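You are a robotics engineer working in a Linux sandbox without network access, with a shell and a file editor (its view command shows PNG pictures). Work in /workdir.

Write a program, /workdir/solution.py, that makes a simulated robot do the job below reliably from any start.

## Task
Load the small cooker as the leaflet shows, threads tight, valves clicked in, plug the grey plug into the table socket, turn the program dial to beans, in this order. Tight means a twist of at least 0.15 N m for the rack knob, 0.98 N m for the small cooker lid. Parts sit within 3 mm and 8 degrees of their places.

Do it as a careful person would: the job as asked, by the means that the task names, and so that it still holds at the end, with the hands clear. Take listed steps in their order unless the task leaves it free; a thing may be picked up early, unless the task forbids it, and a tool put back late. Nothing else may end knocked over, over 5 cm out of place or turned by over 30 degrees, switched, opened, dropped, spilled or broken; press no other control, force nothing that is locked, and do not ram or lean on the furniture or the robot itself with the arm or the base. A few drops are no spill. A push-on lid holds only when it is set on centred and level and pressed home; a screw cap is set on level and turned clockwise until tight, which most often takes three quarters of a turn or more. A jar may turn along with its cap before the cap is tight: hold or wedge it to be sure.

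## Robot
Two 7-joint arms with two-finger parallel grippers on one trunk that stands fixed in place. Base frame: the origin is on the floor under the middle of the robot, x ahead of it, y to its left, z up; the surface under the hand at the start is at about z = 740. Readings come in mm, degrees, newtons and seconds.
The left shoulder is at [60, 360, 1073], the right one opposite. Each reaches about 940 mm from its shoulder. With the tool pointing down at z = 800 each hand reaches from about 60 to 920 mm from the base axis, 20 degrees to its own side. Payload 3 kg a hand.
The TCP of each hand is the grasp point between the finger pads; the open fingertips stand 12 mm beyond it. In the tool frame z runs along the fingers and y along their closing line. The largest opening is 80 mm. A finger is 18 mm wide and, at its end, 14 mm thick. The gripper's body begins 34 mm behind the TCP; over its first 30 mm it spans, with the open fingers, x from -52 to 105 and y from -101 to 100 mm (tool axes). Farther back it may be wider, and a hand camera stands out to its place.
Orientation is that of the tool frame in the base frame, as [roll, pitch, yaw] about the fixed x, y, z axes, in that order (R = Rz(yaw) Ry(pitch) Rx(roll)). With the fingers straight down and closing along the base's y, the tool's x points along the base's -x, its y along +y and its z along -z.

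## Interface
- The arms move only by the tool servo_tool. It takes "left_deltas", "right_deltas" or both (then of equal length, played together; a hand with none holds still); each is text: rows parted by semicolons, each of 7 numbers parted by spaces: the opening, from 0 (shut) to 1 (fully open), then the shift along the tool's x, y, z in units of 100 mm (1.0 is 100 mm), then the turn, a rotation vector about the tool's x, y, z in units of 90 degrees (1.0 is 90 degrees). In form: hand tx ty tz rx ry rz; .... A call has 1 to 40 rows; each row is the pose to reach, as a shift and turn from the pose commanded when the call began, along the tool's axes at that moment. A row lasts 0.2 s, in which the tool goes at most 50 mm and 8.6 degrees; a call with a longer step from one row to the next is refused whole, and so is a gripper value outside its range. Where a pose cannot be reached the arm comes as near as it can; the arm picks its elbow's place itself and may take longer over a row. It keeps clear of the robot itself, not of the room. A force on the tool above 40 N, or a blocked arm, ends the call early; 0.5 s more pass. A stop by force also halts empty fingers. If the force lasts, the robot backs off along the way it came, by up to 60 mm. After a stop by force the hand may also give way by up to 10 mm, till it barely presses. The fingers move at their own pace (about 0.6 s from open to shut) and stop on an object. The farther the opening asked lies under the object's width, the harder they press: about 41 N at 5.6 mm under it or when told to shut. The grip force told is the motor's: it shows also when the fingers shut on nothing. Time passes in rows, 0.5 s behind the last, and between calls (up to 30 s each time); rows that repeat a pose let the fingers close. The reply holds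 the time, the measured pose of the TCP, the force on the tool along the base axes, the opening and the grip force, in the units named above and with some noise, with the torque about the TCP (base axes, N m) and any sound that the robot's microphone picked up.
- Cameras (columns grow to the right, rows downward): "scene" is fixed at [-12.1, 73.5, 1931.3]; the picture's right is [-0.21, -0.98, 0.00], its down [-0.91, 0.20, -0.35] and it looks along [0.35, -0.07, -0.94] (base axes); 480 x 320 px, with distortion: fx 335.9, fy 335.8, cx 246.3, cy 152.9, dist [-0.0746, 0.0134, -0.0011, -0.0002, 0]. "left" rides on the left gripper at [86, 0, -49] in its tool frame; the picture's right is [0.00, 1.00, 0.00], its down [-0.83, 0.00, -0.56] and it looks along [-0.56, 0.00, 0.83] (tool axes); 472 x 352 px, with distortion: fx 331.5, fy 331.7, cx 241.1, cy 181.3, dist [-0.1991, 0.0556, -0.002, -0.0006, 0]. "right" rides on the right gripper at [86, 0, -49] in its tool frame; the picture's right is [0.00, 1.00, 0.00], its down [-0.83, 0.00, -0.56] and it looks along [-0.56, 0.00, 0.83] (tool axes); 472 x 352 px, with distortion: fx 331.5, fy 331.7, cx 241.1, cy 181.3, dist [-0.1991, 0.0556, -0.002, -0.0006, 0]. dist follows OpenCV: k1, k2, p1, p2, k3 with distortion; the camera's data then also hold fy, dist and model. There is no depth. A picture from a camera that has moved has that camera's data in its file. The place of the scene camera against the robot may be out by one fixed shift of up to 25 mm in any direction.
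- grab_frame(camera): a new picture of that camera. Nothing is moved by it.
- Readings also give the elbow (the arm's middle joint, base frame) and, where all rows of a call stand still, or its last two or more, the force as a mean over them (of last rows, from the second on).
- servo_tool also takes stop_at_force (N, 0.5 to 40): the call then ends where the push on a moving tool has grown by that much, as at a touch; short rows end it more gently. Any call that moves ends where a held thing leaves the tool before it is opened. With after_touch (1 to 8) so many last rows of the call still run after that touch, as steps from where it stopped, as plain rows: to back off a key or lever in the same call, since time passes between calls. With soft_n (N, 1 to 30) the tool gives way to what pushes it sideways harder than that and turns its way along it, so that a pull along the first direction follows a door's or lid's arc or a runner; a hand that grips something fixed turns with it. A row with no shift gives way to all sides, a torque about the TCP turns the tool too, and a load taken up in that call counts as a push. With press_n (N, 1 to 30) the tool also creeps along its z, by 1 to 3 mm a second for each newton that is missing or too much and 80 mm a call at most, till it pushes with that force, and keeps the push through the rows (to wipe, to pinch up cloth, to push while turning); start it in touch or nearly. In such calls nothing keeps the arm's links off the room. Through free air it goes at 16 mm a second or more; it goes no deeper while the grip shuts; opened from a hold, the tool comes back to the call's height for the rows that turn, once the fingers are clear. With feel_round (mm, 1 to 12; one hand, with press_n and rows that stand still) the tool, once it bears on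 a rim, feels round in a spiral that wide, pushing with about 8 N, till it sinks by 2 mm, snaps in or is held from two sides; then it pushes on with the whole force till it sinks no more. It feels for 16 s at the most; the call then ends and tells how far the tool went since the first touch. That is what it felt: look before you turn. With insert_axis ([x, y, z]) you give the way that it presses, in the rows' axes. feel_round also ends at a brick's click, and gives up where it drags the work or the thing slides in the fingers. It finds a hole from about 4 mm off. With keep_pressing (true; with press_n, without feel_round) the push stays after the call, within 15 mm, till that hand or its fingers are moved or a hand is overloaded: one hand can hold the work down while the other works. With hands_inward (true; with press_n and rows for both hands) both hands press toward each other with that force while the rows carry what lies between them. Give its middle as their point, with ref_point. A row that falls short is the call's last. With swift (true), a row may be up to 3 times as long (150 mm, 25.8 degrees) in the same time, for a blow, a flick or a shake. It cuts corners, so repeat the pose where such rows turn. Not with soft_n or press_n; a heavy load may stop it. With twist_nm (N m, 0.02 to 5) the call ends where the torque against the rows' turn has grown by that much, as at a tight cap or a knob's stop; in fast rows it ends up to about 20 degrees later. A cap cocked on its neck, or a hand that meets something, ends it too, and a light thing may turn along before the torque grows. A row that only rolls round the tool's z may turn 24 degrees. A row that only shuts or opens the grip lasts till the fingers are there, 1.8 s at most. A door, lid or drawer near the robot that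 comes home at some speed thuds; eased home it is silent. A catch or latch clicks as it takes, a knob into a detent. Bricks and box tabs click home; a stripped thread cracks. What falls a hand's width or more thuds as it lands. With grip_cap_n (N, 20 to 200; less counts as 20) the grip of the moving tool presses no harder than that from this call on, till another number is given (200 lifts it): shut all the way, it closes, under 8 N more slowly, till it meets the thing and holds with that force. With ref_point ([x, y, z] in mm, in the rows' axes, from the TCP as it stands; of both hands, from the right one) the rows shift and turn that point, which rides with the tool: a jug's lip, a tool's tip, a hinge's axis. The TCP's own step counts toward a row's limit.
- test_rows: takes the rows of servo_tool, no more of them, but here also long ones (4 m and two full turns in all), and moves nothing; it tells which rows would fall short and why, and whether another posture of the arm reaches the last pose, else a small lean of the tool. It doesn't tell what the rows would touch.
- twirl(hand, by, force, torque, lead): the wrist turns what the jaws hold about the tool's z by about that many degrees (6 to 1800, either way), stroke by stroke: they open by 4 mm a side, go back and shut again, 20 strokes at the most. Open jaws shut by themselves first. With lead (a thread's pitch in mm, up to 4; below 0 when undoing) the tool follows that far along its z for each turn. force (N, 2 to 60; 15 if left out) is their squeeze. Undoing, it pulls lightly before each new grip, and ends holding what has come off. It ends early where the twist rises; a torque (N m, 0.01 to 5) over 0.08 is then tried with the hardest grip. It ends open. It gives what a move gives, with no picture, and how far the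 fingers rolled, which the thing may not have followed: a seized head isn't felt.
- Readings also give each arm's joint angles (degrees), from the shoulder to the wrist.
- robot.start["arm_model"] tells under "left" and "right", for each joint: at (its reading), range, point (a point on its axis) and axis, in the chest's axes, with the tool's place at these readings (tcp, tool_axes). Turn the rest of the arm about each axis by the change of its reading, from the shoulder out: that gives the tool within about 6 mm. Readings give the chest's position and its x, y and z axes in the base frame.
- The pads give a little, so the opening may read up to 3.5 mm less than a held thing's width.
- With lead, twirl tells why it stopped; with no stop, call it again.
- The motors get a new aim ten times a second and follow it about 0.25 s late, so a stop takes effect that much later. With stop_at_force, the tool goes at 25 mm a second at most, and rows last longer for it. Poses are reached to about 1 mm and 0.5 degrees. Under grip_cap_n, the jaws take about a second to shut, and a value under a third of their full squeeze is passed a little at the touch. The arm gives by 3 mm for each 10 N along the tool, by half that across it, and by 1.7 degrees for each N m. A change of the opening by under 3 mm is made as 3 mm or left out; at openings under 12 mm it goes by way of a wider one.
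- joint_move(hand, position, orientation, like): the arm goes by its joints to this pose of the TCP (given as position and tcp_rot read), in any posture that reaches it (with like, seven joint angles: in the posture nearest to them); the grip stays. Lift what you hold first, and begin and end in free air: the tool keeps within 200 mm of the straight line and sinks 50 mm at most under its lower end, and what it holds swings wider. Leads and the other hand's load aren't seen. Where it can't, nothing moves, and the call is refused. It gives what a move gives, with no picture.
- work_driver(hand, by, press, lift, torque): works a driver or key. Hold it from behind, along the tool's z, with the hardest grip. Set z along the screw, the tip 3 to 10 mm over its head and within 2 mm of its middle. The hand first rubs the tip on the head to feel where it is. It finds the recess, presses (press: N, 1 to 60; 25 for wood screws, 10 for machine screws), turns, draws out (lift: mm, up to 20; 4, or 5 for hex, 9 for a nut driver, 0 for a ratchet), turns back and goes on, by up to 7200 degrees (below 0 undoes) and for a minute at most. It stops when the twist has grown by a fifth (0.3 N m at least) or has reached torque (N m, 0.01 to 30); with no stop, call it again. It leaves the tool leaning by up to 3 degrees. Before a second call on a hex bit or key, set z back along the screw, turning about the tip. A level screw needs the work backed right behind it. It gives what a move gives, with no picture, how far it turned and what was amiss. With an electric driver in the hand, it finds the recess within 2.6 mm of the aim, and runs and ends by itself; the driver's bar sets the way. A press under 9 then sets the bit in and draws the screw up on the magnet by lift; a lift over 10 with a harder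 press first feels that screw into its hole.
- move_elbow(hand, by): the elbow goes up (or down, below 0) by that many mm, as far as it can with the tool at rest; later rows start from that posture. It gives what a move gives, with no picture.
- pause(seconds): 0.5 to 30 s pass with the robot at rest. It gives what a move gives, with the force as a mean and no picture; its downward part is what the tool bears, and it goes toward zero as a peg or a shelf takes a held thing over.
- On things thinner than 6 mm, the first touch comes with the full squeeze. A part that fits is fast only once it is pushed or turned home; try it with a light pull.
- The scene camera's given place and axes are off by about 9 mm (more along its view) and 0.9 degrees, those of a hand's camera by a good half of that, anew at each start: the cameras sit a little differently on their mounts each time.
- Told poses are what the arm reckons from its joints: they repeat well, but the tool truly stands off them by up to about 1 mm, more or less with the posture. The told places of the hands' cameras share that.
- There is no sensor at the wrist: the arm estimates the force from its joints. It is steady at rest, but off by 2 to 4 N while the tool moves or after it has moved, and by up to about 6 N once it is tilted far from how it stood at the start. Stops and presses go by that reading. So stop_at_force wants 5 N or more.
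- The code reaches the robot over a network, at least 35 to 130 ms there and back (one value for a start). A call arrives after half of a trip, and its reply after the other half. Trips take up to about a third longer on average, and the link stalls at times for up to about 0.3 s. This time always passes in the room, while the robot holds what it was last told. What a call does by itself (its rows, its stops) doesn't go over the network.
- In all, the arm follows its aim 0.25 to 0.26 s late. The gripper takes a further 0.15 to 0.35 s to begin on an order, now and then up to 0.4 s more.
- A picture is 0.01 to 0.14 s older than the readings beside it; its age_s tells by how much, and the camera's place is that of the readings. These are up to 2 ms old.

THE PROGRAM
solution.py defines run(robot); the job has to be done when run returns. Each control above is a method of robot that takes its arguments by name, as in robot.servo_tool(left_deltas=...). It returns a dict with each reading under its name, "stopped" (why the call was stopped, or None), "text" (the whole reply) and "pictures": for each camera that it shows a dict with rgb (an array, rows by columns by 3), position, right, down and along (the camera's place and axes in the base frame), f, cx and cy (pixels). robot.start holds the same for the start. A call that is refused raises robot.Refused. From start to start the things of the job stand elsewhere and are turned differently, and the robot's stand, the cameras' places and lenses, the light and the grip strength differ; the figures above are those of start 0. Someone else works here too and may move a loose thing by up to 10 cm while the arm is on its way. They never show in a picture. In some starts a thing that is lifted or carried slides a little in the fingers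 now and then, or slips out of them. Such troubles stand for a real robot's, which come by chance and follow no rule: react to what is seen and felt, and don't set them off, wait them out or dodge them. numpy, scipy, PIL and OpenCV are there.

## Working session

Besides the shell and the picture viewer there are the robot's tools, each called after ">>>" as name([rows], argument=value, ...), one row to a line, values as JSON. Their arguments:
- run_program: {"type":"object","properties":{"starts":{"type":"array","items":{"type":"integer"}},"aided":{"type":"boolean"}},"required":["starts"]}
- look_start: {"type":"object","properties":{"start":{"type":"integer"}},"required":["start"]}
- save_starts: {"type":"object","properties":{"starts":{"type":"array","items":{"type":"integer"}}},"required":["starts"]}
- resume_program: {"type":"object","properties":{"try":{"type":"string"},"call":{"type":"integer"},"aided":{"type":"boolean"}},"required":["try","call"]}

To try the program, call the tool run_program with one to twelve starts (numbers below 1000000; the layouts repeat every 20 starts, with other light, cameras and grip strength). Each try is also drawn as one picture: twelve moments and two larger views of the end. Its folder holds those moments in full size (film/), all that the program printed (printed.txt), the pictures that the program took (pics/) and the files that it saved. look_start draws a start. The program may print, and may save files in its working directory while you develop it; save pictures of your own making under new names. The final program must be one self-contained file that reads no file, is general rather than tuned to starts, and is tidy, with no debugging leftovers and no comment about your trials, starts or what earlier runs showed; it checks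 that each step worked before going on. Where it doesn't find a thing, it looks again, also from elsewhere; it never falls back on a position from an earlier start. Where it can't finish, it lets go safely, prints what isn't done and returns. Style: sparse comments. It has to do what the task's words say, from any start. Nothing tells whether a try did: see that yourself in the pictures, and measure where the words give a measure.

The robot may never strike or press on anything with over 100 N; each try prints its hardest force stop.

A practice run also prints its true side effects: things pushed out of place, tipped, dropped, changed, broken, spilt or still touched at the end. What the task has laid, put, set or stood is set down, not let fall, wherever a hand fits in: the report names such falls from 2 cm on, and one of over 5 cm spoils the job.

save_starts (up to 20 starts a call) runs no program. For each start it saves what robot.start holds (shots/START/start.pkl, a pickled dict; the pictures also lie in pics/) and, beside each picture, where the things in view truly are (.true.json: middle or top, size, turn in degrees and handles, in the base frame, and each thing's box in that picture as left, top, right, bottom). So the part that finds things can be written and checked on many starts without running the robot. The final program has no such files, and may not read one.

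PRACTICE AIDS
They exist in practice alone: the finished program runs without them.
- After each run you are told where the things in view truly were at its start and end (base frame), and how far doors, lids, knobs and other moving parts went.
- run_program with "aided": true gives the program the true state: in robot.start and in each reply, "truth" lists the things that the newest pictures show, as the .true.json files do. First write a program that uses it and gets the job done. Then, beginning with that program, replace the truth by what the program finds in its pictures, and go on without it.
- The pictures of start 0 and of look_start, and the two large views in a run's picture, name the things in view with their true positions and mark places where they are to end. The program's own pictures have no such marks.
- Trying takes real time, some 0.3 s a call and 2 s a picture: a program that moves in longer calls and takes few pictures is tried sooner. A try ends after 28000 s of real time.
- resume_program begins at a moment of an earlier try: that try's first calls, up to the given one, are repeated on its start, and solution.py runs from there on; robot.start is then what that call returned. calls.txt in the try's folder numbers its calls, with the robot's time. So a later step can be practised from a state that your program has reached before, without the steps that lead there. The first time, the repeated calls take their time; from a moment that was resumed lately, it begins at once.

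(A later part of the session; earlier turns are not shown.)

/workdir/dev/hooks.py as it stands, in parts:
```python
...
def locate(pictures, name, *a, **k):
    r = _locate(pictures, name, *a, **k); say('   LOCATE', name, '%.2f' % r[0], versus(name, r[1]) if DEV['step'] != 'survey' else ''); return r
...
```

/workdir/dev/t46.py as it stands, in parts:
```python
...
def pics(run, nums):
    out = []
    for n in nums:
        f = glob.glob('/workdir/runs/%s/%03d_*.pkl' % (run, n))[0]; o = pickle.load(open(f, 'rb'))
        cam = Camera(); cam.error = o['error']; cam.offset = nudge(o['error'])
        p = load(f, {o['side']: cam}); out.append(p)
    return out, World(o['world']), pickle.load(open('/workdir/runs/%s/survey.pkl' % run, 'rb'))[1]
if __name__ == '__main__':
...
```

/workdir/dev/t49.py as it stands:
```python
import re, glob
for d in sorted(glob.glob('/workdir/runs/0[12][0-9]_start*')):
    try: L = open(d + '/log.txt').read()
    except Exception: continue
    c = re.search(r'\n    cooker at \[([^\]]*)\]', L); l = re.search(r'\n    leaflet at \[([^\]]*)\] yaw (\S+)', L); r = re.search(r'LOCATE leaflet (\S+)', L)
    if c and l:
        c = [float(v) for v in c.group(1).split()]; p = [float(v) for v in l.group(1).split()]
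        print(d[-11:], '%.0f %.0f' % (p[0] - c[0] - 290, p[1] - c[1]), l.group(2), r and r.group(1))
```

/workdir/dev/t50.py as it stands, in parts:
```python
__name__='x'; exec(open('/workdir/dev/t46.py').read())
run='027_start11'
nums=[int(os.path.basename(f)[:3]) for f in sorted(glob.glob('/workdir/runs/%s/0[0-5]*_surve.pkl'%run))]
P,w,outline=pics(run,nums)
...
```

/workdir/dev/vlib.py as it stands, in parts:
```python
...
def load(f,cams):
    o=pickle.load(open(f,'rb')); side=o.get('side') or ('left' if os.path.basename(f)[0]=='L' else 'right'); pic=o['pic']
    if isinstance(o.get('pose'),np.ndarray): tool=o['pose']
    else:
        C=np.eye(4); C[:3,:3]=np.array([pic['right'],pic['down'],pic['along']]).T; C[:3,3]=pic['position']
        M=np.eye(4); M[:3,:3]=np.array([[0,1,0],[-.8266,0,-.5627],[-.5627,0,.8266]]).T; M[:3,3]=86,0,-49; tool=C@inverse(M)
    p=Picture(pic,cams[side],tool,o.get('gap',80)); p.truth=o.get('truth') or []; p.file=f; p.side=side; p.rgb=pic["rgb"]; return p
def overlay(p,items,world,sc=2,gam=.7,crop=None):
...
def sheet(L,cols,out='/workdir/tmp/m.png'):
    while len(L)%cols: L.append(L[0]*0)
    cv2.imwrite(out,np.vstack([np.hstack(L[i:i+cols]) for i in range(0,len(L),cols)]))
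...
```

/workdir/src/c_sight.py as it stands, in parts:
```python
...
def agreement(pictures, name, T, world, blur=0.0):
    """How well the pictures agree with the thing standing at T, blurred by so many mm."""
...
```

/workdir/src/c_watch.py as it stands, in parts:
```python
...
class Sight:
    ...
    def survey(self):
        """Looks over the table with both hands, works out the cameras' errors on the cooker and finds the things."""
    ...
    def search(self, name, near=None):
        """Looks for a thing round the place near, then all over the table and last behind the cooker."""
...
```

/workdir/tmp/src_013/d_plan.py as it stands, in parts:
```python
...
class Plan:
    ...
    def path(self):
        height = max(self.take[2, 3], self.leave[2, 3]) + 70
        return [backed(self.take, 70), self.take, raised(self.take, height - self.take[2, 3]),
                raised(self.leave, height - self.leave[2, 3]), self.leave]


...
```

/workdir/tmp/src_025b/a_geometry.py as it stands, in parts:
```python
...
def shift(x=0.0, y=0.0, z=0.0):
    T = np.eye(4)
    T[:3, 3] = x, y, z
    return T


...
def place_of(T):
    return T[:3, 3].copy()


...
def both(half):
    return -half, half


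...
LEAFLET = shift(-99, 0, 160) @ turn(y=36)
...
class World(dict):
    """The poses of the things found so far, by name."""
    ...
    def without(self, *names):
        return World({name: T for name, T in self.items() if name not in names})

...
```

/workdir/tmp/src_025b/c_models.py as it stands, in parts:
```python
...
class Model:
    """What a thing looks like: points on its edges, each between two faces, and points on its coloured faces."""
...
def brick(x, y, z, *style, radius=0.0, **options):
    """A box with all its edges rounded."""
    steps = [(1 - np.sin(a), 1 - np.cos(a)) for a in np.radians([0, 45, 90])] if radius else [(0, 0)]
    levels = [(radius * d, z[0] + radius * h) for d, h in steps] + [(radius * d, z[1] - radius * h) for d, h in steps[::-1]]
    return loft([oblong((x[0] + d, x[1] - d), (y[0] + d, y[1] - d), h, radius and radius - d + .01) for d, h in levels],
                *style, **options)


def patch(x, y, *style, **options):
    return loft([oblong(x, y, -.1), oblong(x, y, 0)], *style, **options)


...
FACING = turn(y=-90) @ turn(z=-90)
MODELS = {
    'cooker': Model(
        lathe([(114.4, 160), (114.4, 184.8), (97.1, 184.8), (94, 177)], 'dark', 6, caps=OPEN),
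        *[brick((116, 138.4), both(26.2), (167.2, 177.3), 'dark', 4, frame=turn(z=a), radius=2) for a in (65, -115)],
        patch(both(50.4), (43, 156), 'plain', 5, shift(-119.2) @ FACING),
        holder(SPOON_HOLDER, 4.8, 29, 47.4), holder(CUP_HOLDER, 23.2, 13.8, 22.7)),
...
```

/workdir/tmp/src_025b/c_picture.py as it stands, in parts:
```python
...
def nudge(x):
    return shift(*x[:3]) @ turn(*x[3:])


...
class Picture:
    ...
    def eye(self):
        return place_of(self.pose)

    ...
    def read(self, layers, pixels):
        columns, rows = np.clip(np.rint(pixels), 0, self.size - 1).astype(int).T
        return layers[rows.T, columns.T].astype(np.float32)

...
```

View /workdir/tmp/m.png

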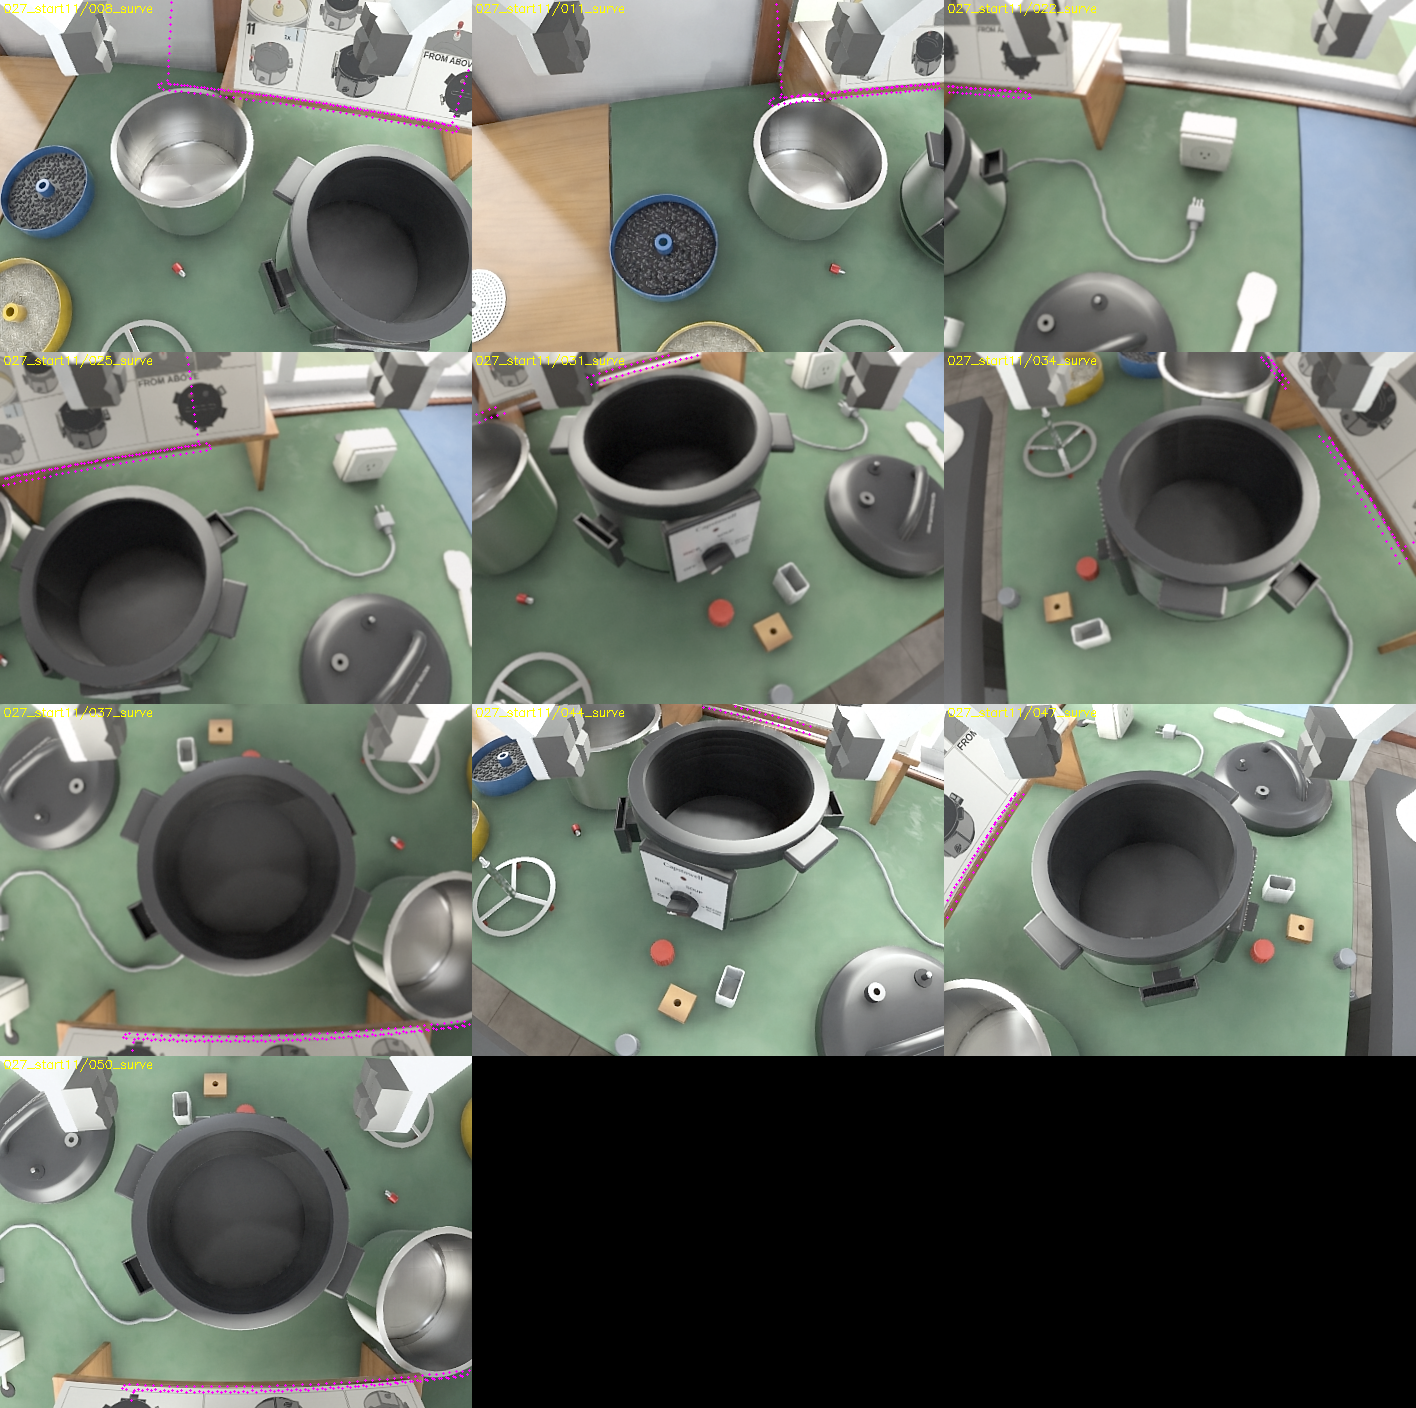

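```bash
cd /workdir; python dev/t49.py | awk '{printf "%s | ", $0} NR%4==0 {print ""}' | tail -25; grep -a -m3 -i leaflet truth_all.txt; grep -a -i -c leaflet truth_all.txt
```

```text
/014_start2 4 7 -0 0.73 | /014_start5 3 -1 -0 0.76 | 015_start40 2 0 0 0.78 | 015_start41 2 0 0 0.78 | 
015_start43 2 5 0 0.72 | 015_start44 2 -2 -0 0.77 | 015_start46 2 -2 0 0.78 | 015_start47 3 -1 0 0.75 | 
015_start48 2 -0 0 0.74 | 015_start49 2 -2 0 0.79 | 015_start50 3 -1 -0 0.76 | 015_start51 2 -1 0 0.79 | 
016_start46 2 -2 0 0.78 | 016_start47 3 -0 0 0.76 | 016_start52 4 -0 -1 0.67 | 016_start53 2 -3 -0 0.74 | 
016_start54 2 8 0 0.75 | 016_start55 2 -2 -0 0.75 | 016_start56 2 2 0 0.72 | 016_start57 3 -1 -0 0.76 | 
016_start58 3 -2 0 0.79 | 016_start59 3 2 -0 0.78 | 017_start54 2 9 0 0.75 | 017_start57 3 -2 -0 0.75 | 
017_start59 3 2 -0 0.77 | 017_start60 2 -1 0 0.77 | 017_start61 2 -2 0 0.78 | 017_start62 4 5 -0 0.73 | 
017_start63 2 1 -0 0.76 | 017_start64 3 -0 -0 0.77 | 017_start65 3 1 -0 0.71 | 020_start57 49 557 -0 0.65 | 
020_start59 3 2 -0 0.63 | 020_start60 60 539 0 0.62 | 020_start66 2 -0 -0 0.62 | 020_start67 35 586 0 0.58 | 
020_start68 69 -558 -0 0.64 | 020_start69 2 2 -0 0.59 | 020_start70 3 1 0 0.57 | 020_start71 46 569 0 0.61 | 
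020_start72 17 550 0 0.68 | 021_start73 3 8 0 0.57 | 021_start74 2 10 -0 0.60 | 021_start75 2 -0 0 0.62 | 
021_start76 2 2 0 0.58 | 022_start77 3 0 -0 0.62 | 022_start78 2 -1 0 0.61 | 022_start79 3 1 0 0.57 | 
022_start80 2 -0 0 0.61 | 022_start81 3 -0 0 0.59 | 022_start82 3 -1 0 0.62 | 022_start83 2 4 -0 0.62 | 
022_start84 2 -1 0 0.62 | 024_start85 4 2 -0 0.53 | 024_start86 2 -3 -0 0.62 | 024_start87 15 -0 0 0.57 | 
024_start88 2 -1 -0 0.60 | 024_start89 2 7 -0 0.59 | 024_start90 3 -2 -0 0.58 | 024_start91 2 -1 -0 0.62 | 
024_start92 4 -0 -1 0.54 | 024_start93 2 -1 0 0.61 | 024_start94 2 -3 0 0.61 | 25_start101 2 8 0 0.60 | 
025_start85 3 2 -0 0.53 | 025_start86 3 8 -0 0.61 | 025_start87 3 5 0 0.56 | 025_start90 3 -2 -0 0.58 | 
025_start94 2 -0 0 0.61 | 025_start95 2 0 -0 0.60 | 025_start96 1 2 -0 0.59 | 025_start97 3 -1 -0 0.64 | 
025_start98 3 -2 -0 0.61 | /026_start0 2 1 0 0.63 | /026_start1 2 -0 0 0.61 | /026_start2 3 7 -0 0.61 | 
/026_start3 2 4 0 0.63 | /026_start4 2 -1 -0 0.61 | /026_start5 3 1 -0 0.55 | /026_start6 2 0 0 0.65 | 
/026_start7 2 0 -0 0.57 | 027_start10 2 -0 0 0.58 | 027_start11 1 93 0 0.65 | 027_start12 3 -1 -1 0.54 | 
027_start13 2 9 -0 0.60 | 027_start14 3 -2 -0 0.59 | 027_start15 2 3 0 0.64 | /027_start8 2 -0 -0 0.64 | 
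/027_start9 2 8 -0 0.60 |     leaflet [778.0, 26.0, 1033.0] [420.0, 193.0, 265.0] -90.0 0  
    leaflet [828.0, -24.0, 1033.0] [420.0, 193.0, 265.0] -90.0 0  
    leaflet [878.0, -74.0, 1033.0] [420.0, 193.0, 265.0] -90.0 0  
19
```

```bash
cd /workdir; export OMP_NUM_THREADS=1 OPENBLAS_NUM_THREADS=1; cat src/c_picture.py | sed -n 1,120p; cat dev/offline.py
```

```text
def ramp(values, zero, one):
    return np.clip((values - zero) / (one - zero), 0, 1)


def nudge(x):
    return shift(*x[:3]) @ turn(*x[3:])


def classify(rgb):
    """How well each pixel suits each of COLOURS and, last, the table's green."""
    smooth = cv2.GaussianBlur(rgb, (0, 0), .7)
    r, g, b = np.log(smooth + 12).transpose(2, 0, 1)
    light, green, warm = smooth.mean(2), g - (r + b) / 2, r - b
    even = ramp(np.abs(warm), .4, .27)
    plain = even * ramp(np.abs(green), .14, .07)
    return np.dstack([0 * r, ramp(green, -.07, -.17) * ramp(warm, .25, .45), ramp(warm, -.25, -.4),
                      ramp(warm, .33, .48) * ramp(green, .05, .12),
                      ramp(warm, .25, .38) * ramp(np.abs(green - .04), .16, .1), plain * ramp(light, 60, 110),
                      plain * ramp(light, 18, 32) * ramp(light, 215, 175), plain * ramp(light, 200, 140), plain,
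                      even * ramp(green, .07, .13)])


class Camera:
    """A hand's camera and how far it sits from where it is told to be."""

    def __init__(self):
        self.error, self.offset = np.zeros(6), np.eye(4)


class Picture:
    def __init__(self, shot, camera, tool, gap):
        self.camera, self.tool, self.gap = camera, tool, gap
        self.told = shift(*shot['position'])
        self.told[:3, :3] = Rotation.from_matrix(np.array([shot['right'], shot['down'], shot['along']]).T).as_matrix()
        self.focus, self.centre = vec(shot['f'], shot.get('fy', shot['f'])), vec(shot['cx'], shot['cy'])
        self.distortion = shot.get('dist', np.zeros(5))
        rgb = shot['rgb'].astype(np.float32)
        self.image = cv2.GaussianBlur(np.sqrt(rgb * 255), (0, 0), .6)
        self.size = vec(*rgb.shape[1::-1])
        self.grains = {}
        self.paints = classify(rgb).astype(np.float16)
        self.fingers = [(tool @ turn(z=a) @ shift(y=gap / 2), box) for a in (0, 180)
                        for box in (Box(both(14), (-4, 19), (-10, 17)), Box(both(16), (-2, 32), (-40, -4)))]

    def grain(self, blur):
        """The direction of the edges round each pixel, as a doubled angle whose length tells how plain they are."""
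        blur = round(max(blur, .7) * 2) / 2
        if blur not in self.grains:
            gx, gy = (cv2.Sobel(self.image, -1, dx, 1 - dx) / 8 for dx in (1, 0))
            xx, yy, xy = ((a * b).sum(2) for a, b in [(gx, gx), (gy, gy), (gx, gy)])
            tensor = np.dstack([xx - yy, 2 * xy, xx + yy]) / np.sqrt(1 + (xx + yy) / 100)[..., None]
            tensor = cv2.GaussianBlur(tensor, (0, 0), blur)
            self.grains[blur] = (tensor[..., :2] / (tensor[..., 2:] + 12 / max(1, blur))).astype(np.float16)
        return self.grains[blur]

    @property
    def pose(self):
        return self.told @ self.camera.offset

    @property
    def eye(self):
        return place_of(self.pose)

    def scale(self, place):
        """Pixels per mm at the place."""
        return self.focus[0] / norm(place - self.eye)

    def project(self, points):
        """The pixels of the points, and which of them lie in the picture."""
        local = carry(inverse(self.pose), points)
        depth = np.maximum(local[..., 2], 1)
        x, y = local[..., 0] / depth, local[..., 1] / depth
        k1, k2, p1, p2, k3 = self.distortion
        square = x * x + y * y
        r = np.minimum(square, 1.4)
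        scale = 1 + r * (k1 + r * (k2 + r * k3)) + 2 * (p1 * y + p2 * x)
        pixels = np.stack([x * scale + p2 * r, y * scale + p1 * r], -1) * self.focus + self.centre
        return pixels, (depth > 10) & (square < 1.4) & ((pixels > 2) & (pixels < self.size - 3)).all(-1)

    def read(self, layers, pixels):
        columns, rows = np.clip(np.rint(pixels), 0, self.size - 1).astype(int).T
        return layers[rows.T, columns.T].astype(np.float32)

    def shows(self, points, world):
        eye = self.eye
        return self.project(points)[1] & ~hidden(self.fingers, points, eye) & ~world.hides(points, eye)

    def facing(self, name, T):
        """The indices of the model's edge points and spots that the thing at T turns to the camera."""
        model, eye = MODELS[name], carry(inverse(T), self.eye)
        edges, spots = map(np.flatnonzero, model.seen_from(eye))
        free = ~World({name: np.eye(4)}).hides(np.vstack([model.points[edges], model.spots[spots]]), eye)
        return edges[free[:len(edges)]], spots[free[len(edges):]]

    def features(self, name, T, world):
        """Those of them that the picture shows, and what share of the edge points that is."""
        model = MODELS[name]
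        if not self.project(carry(T, model.points[::7]))[1].any():
            return [], [], 0
        edges, spots = self.facing(name, T)
        shown = self.shows(carry(T, np.vstack([model.points[edges], model.spots[spots]])), world.without(name))
        return edges[shown[:len(edges)]], spots[shown[len(edges):]], shown[:len(edges)].sum() / max(1, len(edges))

    def across(self, points, tangents):
        pixels, inside = self.project(points)
        along = unit(self.project(points + tangents * .1)[0] - pixels)
        return pixels, along[..., ::-1] * vec(1, -1), inside

    def rate(self, name, edges, spots, poses, blur):
        """How well the edges and the colours of the picture agree with the thing at each of the poses."""
        model, R, t = MODELS[name], poses[:, :3, :3].transpose(0, 2, 1), poses[:, None, :3, 3]
        pixels, n, inside = self.across(model.points[edges] @ R + t, model.tangents[edges] @ R)
        grain = self.read(self.grain(blur), pixels)
        match = grain[..., 0] * (n[..., 0] ** 2 - n[..., 1] ** 2) + grain[..., 1] * 2 * n[..., 0] * n[..., 1]
        pixels, shown = self.project(model.spots[spots] @ R + t)
        paint = self.read(self.paints, pixels)[:, np.arange(len(spots)), model.colours[spots]]
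        paint = ((paint * shown).sum(1) + .25) / (shown.sum(1) + .5)
        return (match * inside).sum(1) / (.8 * inside.sum(1) + .2 * len(edges) + 3) * paint
import os,sys,glob,json,pickle,time
os.chdir('/workdir/tmp')
exec(''.join(open(f).read() for f in sorted(glob.glob('/workdir/src/[a-z]_*.py')))+open('/workdir/dev/hooks.py').read())
class Fake:
    def __init__(s,n):
        s.start=pickle.load(open(f'/workdir/shots/{n}/start.pkl','rb'))
def layout(n):
    TRUTH.clear()
    for f in glob.glob(f'/workdir/shots/{n}/**/*.true.json',recursive=True):
        d=json.load(open(f)); note_truth({'truth':d if isinstance(d,list) else d.get('things',d)})
    for f in glob.glob(f'/workdir/runs/009_start{n}/[LR]_*.pkl'): note_truth(pickle.load(open(f,'rb')))
    w=World({k:true_pose(k) for k in TRUTH if k in SHAPES}); c=w['cooker']; w['dial']=c@DIAL
    w.setdefault('leaflet',c@shift(288)); w.setdefault('socket',c@shift(190.5,-420)); w.setdefault('block',c@shift(-220,-35))
    link=Link(Fake(n)); return w,[Arm(link,s,w) for s in ('left','right')]
def describe(T):
    z=T[:3,2]; return 'p%s tilt %.0f to az %.0f, cam az %.0f z%.1f'%(place_of(T).round(),180-lean_of(T),bearing(z),bearing(T[:3,0]),T[2,0])
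```

```bash
cd /workdir; export OMP_NUM_THREADS=1 OPENBLAS_NUM_THREADS=1; cat > dev/t51.py <<'E'
__name__='x'; exec(open('/workdir/dev/t46.py').read())
def survey_pics(run):
    nums=[int(os.path.basename(f)[:3]) for f in sorted(glob.glob('/workdir/runs/%s/0[0-5]*_surve.pkl'%run))]
    P,w,outline=pics(run,nums)
    w=World(pickle.load(open('/workdir/runs/%s/survey.pkl'%run,'rb'))[0]); return P,w,outline
OLD=MODELS['leaflet']
NEW=Model(patch(both(213), (0, 332), 'plain', 10, LEAFLET @ FACING),
          brick((-96, 96), both(229), (143, 157), 'any', 10),
          *[brick((-86, 86), (y - 7, y + 7), (0, 143), 'wood', 8) for y in both(215)])
if len(sys.argv)==1:
    MODELS['leaflet']=NEW; L=[]
    for run in ('027_start11','027_start12'):
        P,w,outline=survey_pics(run); T2=w['cooker']@shift(292)
        L+=[overlay(P[i],[('leaflet',T2)],w.without('leaflet'),1) for i in (1,2,5,6,10,12)]
    sheet(L,3)
E
python dev/t51.py
```

```text
(no output)
```

View /workdir/tmp/m.png

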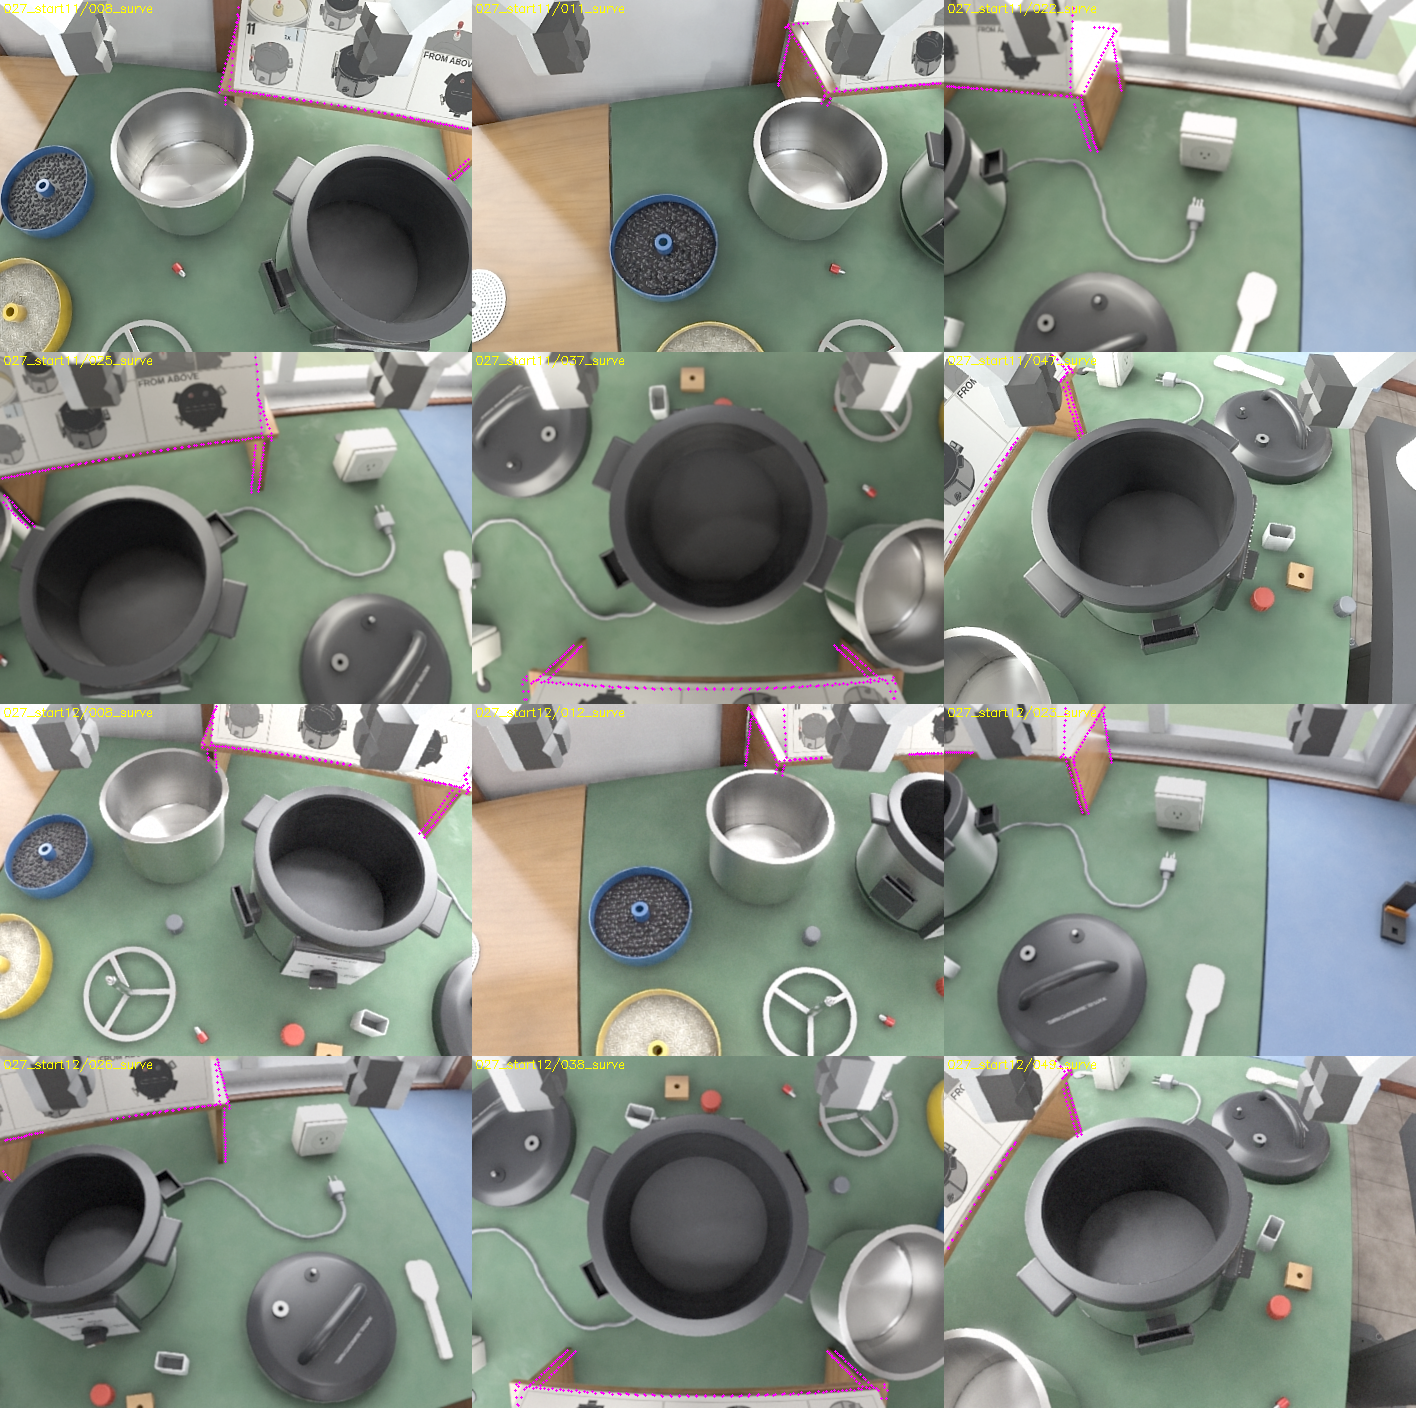

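```bash
cd /workdir; export OMP_NUM_THREADS=1 OPENBLAS_NUM_THREADS=1; cat > dev/t52.py <<'E'
exec(open('/workdir/dev/t51.py').read())
NEW=Model(patch(both(213), (0, 332), 'plain', 10, LEAFLET @ FACING), patch(both(229), (143, 157), 'any', 10, shift(-96) @ FACING),
          *[patch((y - 7, y + 7), (0, 143), 'wood', 3, shift(-88) @ FACING) for y in both(215)])
runs=sorted(os.path.basename(d) for d in glob.glob('/workdir/runs/02[4567]_start*') if os.path.exists(d+'/survey.pkl'))
for run in runs[int(sys.argv[1])::2]:
    try: P,w,outline=survey_pics(run)
    except Exception as e: print(run,e); continue
    if len(P)<10: continue
    c=w['cooker']; w0=World(robot=np.eye(4),cooker=c,dial=w['dial']); out=[]
    for M in (OLD,NEW):
        MODELS['leaflet']=M; t=time.time()
        r,T=locate(P,'leaflet',w0,outline,place_of(c@shift(220)))
        far=max(agreement(P,'leaflet',c@shift(292,y),w0) for y in list(range(-130,-25,4))+list(range(28,131,4)))
        out.append('%.2f %s far %.2f %.0fs'%(r,None if T is None else (place_of(T)-place_of(c@shift(290)))[:2].round(),far,time.time()-t))
    print(run,*out,sep=' | ',flush=True)
E
(python dev/t52.py 0 > tmp/o0.txt 2>&1 &  python dev/t52.py 1 > tmp/o1.txt 2>&1; wait); sleep 5; sort tmp/o0.txt tmp/o1.txt
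```

```text
024_start85 | 0.45 [ 6. 87.] far 0.38 2s | 0.34 [ 5. -1.] far 0.10 2s
024_start86 | 0.46 [11. -2.] far 0.29 2s | 0.27 [9. 5.] far 0.07 2s
024_start87 | 0.42 [ 5. -5.] far 0.37 2s | 0.36 [5. 4.] far 0.11 2s
024_start88 | 0.52 [7. 3.] far 0.41 2s | 0.38 [7. 2.] far 0.12 2s
024_start89 | 0.52 [-0.  3.] far 0.43 2s | 0.46 [-2. -2.] far 0.14 2s
024_start90 | 0.52 [2. 4.] far 0.49 2s | 0.43 [1. 2.] far 0.12 2s
024_start91 | 0.50 [ 0. -0.] far 0.48 2s | 0.33 [ 3. -4.] far 0.12 2s
024_start92 | 0.45 [11. -4.] far 0.37 2s | 0.34 [ 5. -3.] far 0.09 2s
024_start93 | 0.60 [ 0. -2.] far 0.54 2s | 0.46 [ 0. -3.] far 0.15 2s
024_start94 | 0.50 [ 7. 15.] far 0.43 2s | 0.36 [-1. -0.] far 0.11 2s
025_start101 | 0.50 [-1. 10.] far 0.48 2s | 0.35 [2. 3.] far 0.14 2s
025_start85 | 0.45 [ 6. 33.] far 0.39 2s | 0.35 [ 5. -1.] far 0.10 2s
025_start86 | 0.47 [10. -2.] far 0.28 2s | 0.26 [8. 5.] far 0.07 2s
025_start87 | 0.43 [ 5. -5.] far 0.37 2s | 0.26 [ 5. -9.] far 0.10 2s
025_start90 | 0.52 [2. 4.] far 0.48 2s | 0.43 [1. 2.] far 0.12 2s
025_start94 | 0.50 [8. 5.] far 0.44 2s | 0.35 [-0. -1.] far 0.10 2s
025_start95 | 0.49 [ 2. -2.] far 0.47 2s | 0.38 [ 3. -1.] far 0.13 2s
025_start96 | 0.45 [  3. -54.] far 0.48 2s | 0.59 [3. 1.] far 0.13 2s
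025_start97 | 0.46 [3. 1.] far 0.42 2s | 0.41 [ 5. -3.] far 0.10 2s
025_start98 | 0.54 [3. 4.] far 0.53 2s | 0.38 [1. 1.] far 0.13 2s
026_start0 | 0.59 [ 5. -5.] far 0.50 2s | 0.47 [ 4. -5.] far 0.13 2s
026_start1 | 0.57 [ 0. -0.] far 0.53 2s | 0.44 [ 0. -4.] far 0.13 2s
026_start2 | 0.52 [10.  9.] far 0.35 2s | 0.29 [-4.  3.] far 0.10 2s
026_start3 | 0.57 [4. 6.] far 0.52 2s | 0.50 [1. 3.] far 0.13 2s
026_start4 | 0.52 [ 8. -2.] far 0.43 2s | 0.37 [ 5. -6.] far 0.13 2s
026_start5 | 0.45 [ 5. -2.] far 0.41 2s | 0.36 [-2.  0.] far 0.09 2s
026_start6 | 0.39 [-9.  2.] far 0.42 2s | 0.39 [4. 3.] far 0.10 2s
026_start7 | 0.53 [ 2. -1.] far 0.50 2s | 0.40 [ 2. -3.] far 0.12 2s
027_start10 | 0.47 [1. 8.] far 0.43 2s | 0.36 [9. 6.] far 0.11 2s
027_start11 | 0.47 [4. 1.] far 0.44 2s | 0.34 [ 3. -2.] far 0.14 2s
027_start12 | 0.48 [  4. -16.] far 0.47 2s | 0.39 [ 4. -6.] far 0.10 2s
027_start13 | 0.43 [22. -5.] far 0.33 2s | 0.24 [5. 7.] far 0.10 2s
027_start14 | 0.39 [ 6. -3.] far 0.37 2s | 0.33 [ 4. -4.] far 0.11 2s
027_start15 | 0.50 [ 4. 25.] far 0.47 2s | 0.41 [4. 2.] far 0.13 2s
027_start8 | 0.45 [ 7. 12.] far 0.40 2s | 0.37 [-3.  4.] far 0.10 2s
027_start9 | 0.44 [ 11. -11.] far 0.37 2s | 0.33 [6. 2.] far 0.12 2s
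```

```bash
cd /workdir; export OMP_NUM_THREADS=1 OPENBLAS_NUM_THREADS=1; python - <<'E'
s=open('dev/t51.py').read()
s=s.replace("    w=World(pickle.load(open('/workdir/runs/%s/survey.pkl'%run,'rb'))[0]); return","""    import re
    m=re.search(r'SURVEY.*?array\\(\\[(.*?)\\]\\), array\\(\\[(.*?)\\]',open('/workdir/runs/%s/log.txt'%run,errors='ignore').read())
    E={s:np.array([float(v) for v in g.split(',')]) for s,g in zip(('left','right'),m.groups())}
    for p in P: p.camera.error=E[p.side]; p.camera.offset=nudge(E[p.side])
    w=World(pickle.load(open('/workdir/runs/%s/survey.pkl'%run,'rb'))[0]); return""")
open('dev/t51.py','w').write(s)
E
(python dev/t52.py 0 > tmp/o0.txt 2>&1 &  python dev/t52.py 1 > tmp/o1.txt 2>&1; wait); sleep 8; sort tmp/o0.txt tmp/o1.txt
```

```text
024_start85 | 0.52 [4. 4.] far 0.52 2s | 0.48 [ 3. -2.] far 0.10 2s
024_start86 | 0.62 [ 2. -2.] far 0.57 2s | 0.53 [ 2. -2.] far 0.13 2s
024_start87 | 0.58 [ 2. -1.] far 0.53 2s | 0.51 [ 3. -2.] far 0.14 2s
024_start88 | 0.61 [ 2. -0.] far 0.58 2s | 0.60 [1. 1.] far 0.15 2s
024_start89 | 0.59 [2. 7.] far 0.55 2s | 0.57 [ 1. -2.] far 0.14 2s
024_start90 | 0.58 [ 2. -0.] far 0.54 2s | 0.51 [ 2. -1.] far 0.12 2s
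024_start91 | 0.61 [ 2. -1.] far 0.57 2s | 0.50 [ 2. -4.] far 0.14 2s
024_start92 | 0.53 [ 4. -1.] far 0.50 2s | 0.47 [ 4. -2.] far 0.12 2s
024_start93 | 0.62 [ 2. -2.] far 0.58 2s | 0.52 [ 2. -3.] far 0.14 2s
024_start94 | 0.60 [ 2. -0.] far 0.57 2s | 0.48 [ 1. -0.] far 0.15 2s
025_start101 | 0.60 [ 2. -2.] far 0.56 2s | 0.54 [ 1. -1.] far 0.13 2s
025_start85 | 0.54 [3. 2.] far 0.52 2s | 0.49 [ 3. -2.] far 0.10 2s
025_start86 | 0.63 [ 3. -2.] far 0.58 2s | 0.51 [ 3. -3.] far 0.13 2s
025_start87 | 0.59 [ 2. -1.] far 0.54 2s | 0.50 [ 3. -2.] far 0.13 2s
025_start90 | 0.58 [ 2. -0.] far 0.54 2s | 0.52 [ 2. -1.] far 0.13 2s
025_start94 | 0.61 [1. 1.] far 0.57 2s | 0.50 [1. 0.] far 0.15 2s
025_start95 | 0.60 [ 1. -2.] far 0.56 2s | 0.50 [ 1. -3.] far 0.14 2s
025_start96 | 0.59 [1. 3.] far 0.55 2s | 0.73 [-0.  1.] far 0.13 2s
025_start97 | 0.64 [ 2. -2.] far 0.58 2s | 0.56 [0. 0.] far 0.12 2s
025_start98 | 0.61 [ 3. -1.] far 0.57 2s | 0.49 [ 3. -2.] far 0.14 2s
026_start0 | 0.63 [2. 0.] far 0.57 2s | 0.60 [ 0. -1.] far 0.13 2s
026_start1 | 0.62 [2. 1.] far 0.56 2s | 0.50 [ 1. -2.] far 0.14 2s
026_start2 | 0.62 [3. 7.] far 0.59 2s | 0.48 [ 3. -2.] far 0.12 2s
026_start3 | 0.64 [2. 3.] far 0.59 2s | 0.66 [0. 1.] far 0.14 2s
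026_start4 | 0.61 [ 2. -2.] far 0.57 2s | 0.47 [ 2. -2.] far 0.15 2s
026_start5 | 0.56 [2. 2.] far 0.53 2s | 0.47 [ 1. -0.] far 0.12 2s
026_start6 | 0.65 [ 2. -0.] far 0.59 2s | 0.56 [ 2. -3.] far 0.13 2s
026_start7 | 0.57 [2. 2.] far 0.53 2s | 0.54 [ 2. -3.] far 0.13 2s
027_start10 | 0.58 [ 2. -2.] far 0.54 2s | 0.51 [1. 1.] far 0.13 2s
027_start11 | 0.65 [ 1. 94.] far 0.65 2s | 0.52 [ 1. -2.] far 0.15 2s
027_start12 | 0.55 [3. 1.] far 0.52 2s | 0.50 [ 3. -1.] far 0.13 2s
027_start13 | 0.62 [ 2. -2.] far 0.58 2s | 0.52 [-0. -1.] far 0.14 2s
027_start14 | 0.58 [2. 9.] far 0.56 2s | 0.53 [ 1. -0.] far 0.15 2s
027_start15 | 0.62 [1. 5.] far 0.59 2s | 0.46 [ 1. -2.] far 0.13 2s
027_start8 | 0.65 [2. 1.] far 0.58 2s | 0.59 [0. 1.] far 0.13 2s
027_start9 | 0.61 [2. 9.] far 0.59 2s | 0.60 [1. 0.] far 0.14 2s
```

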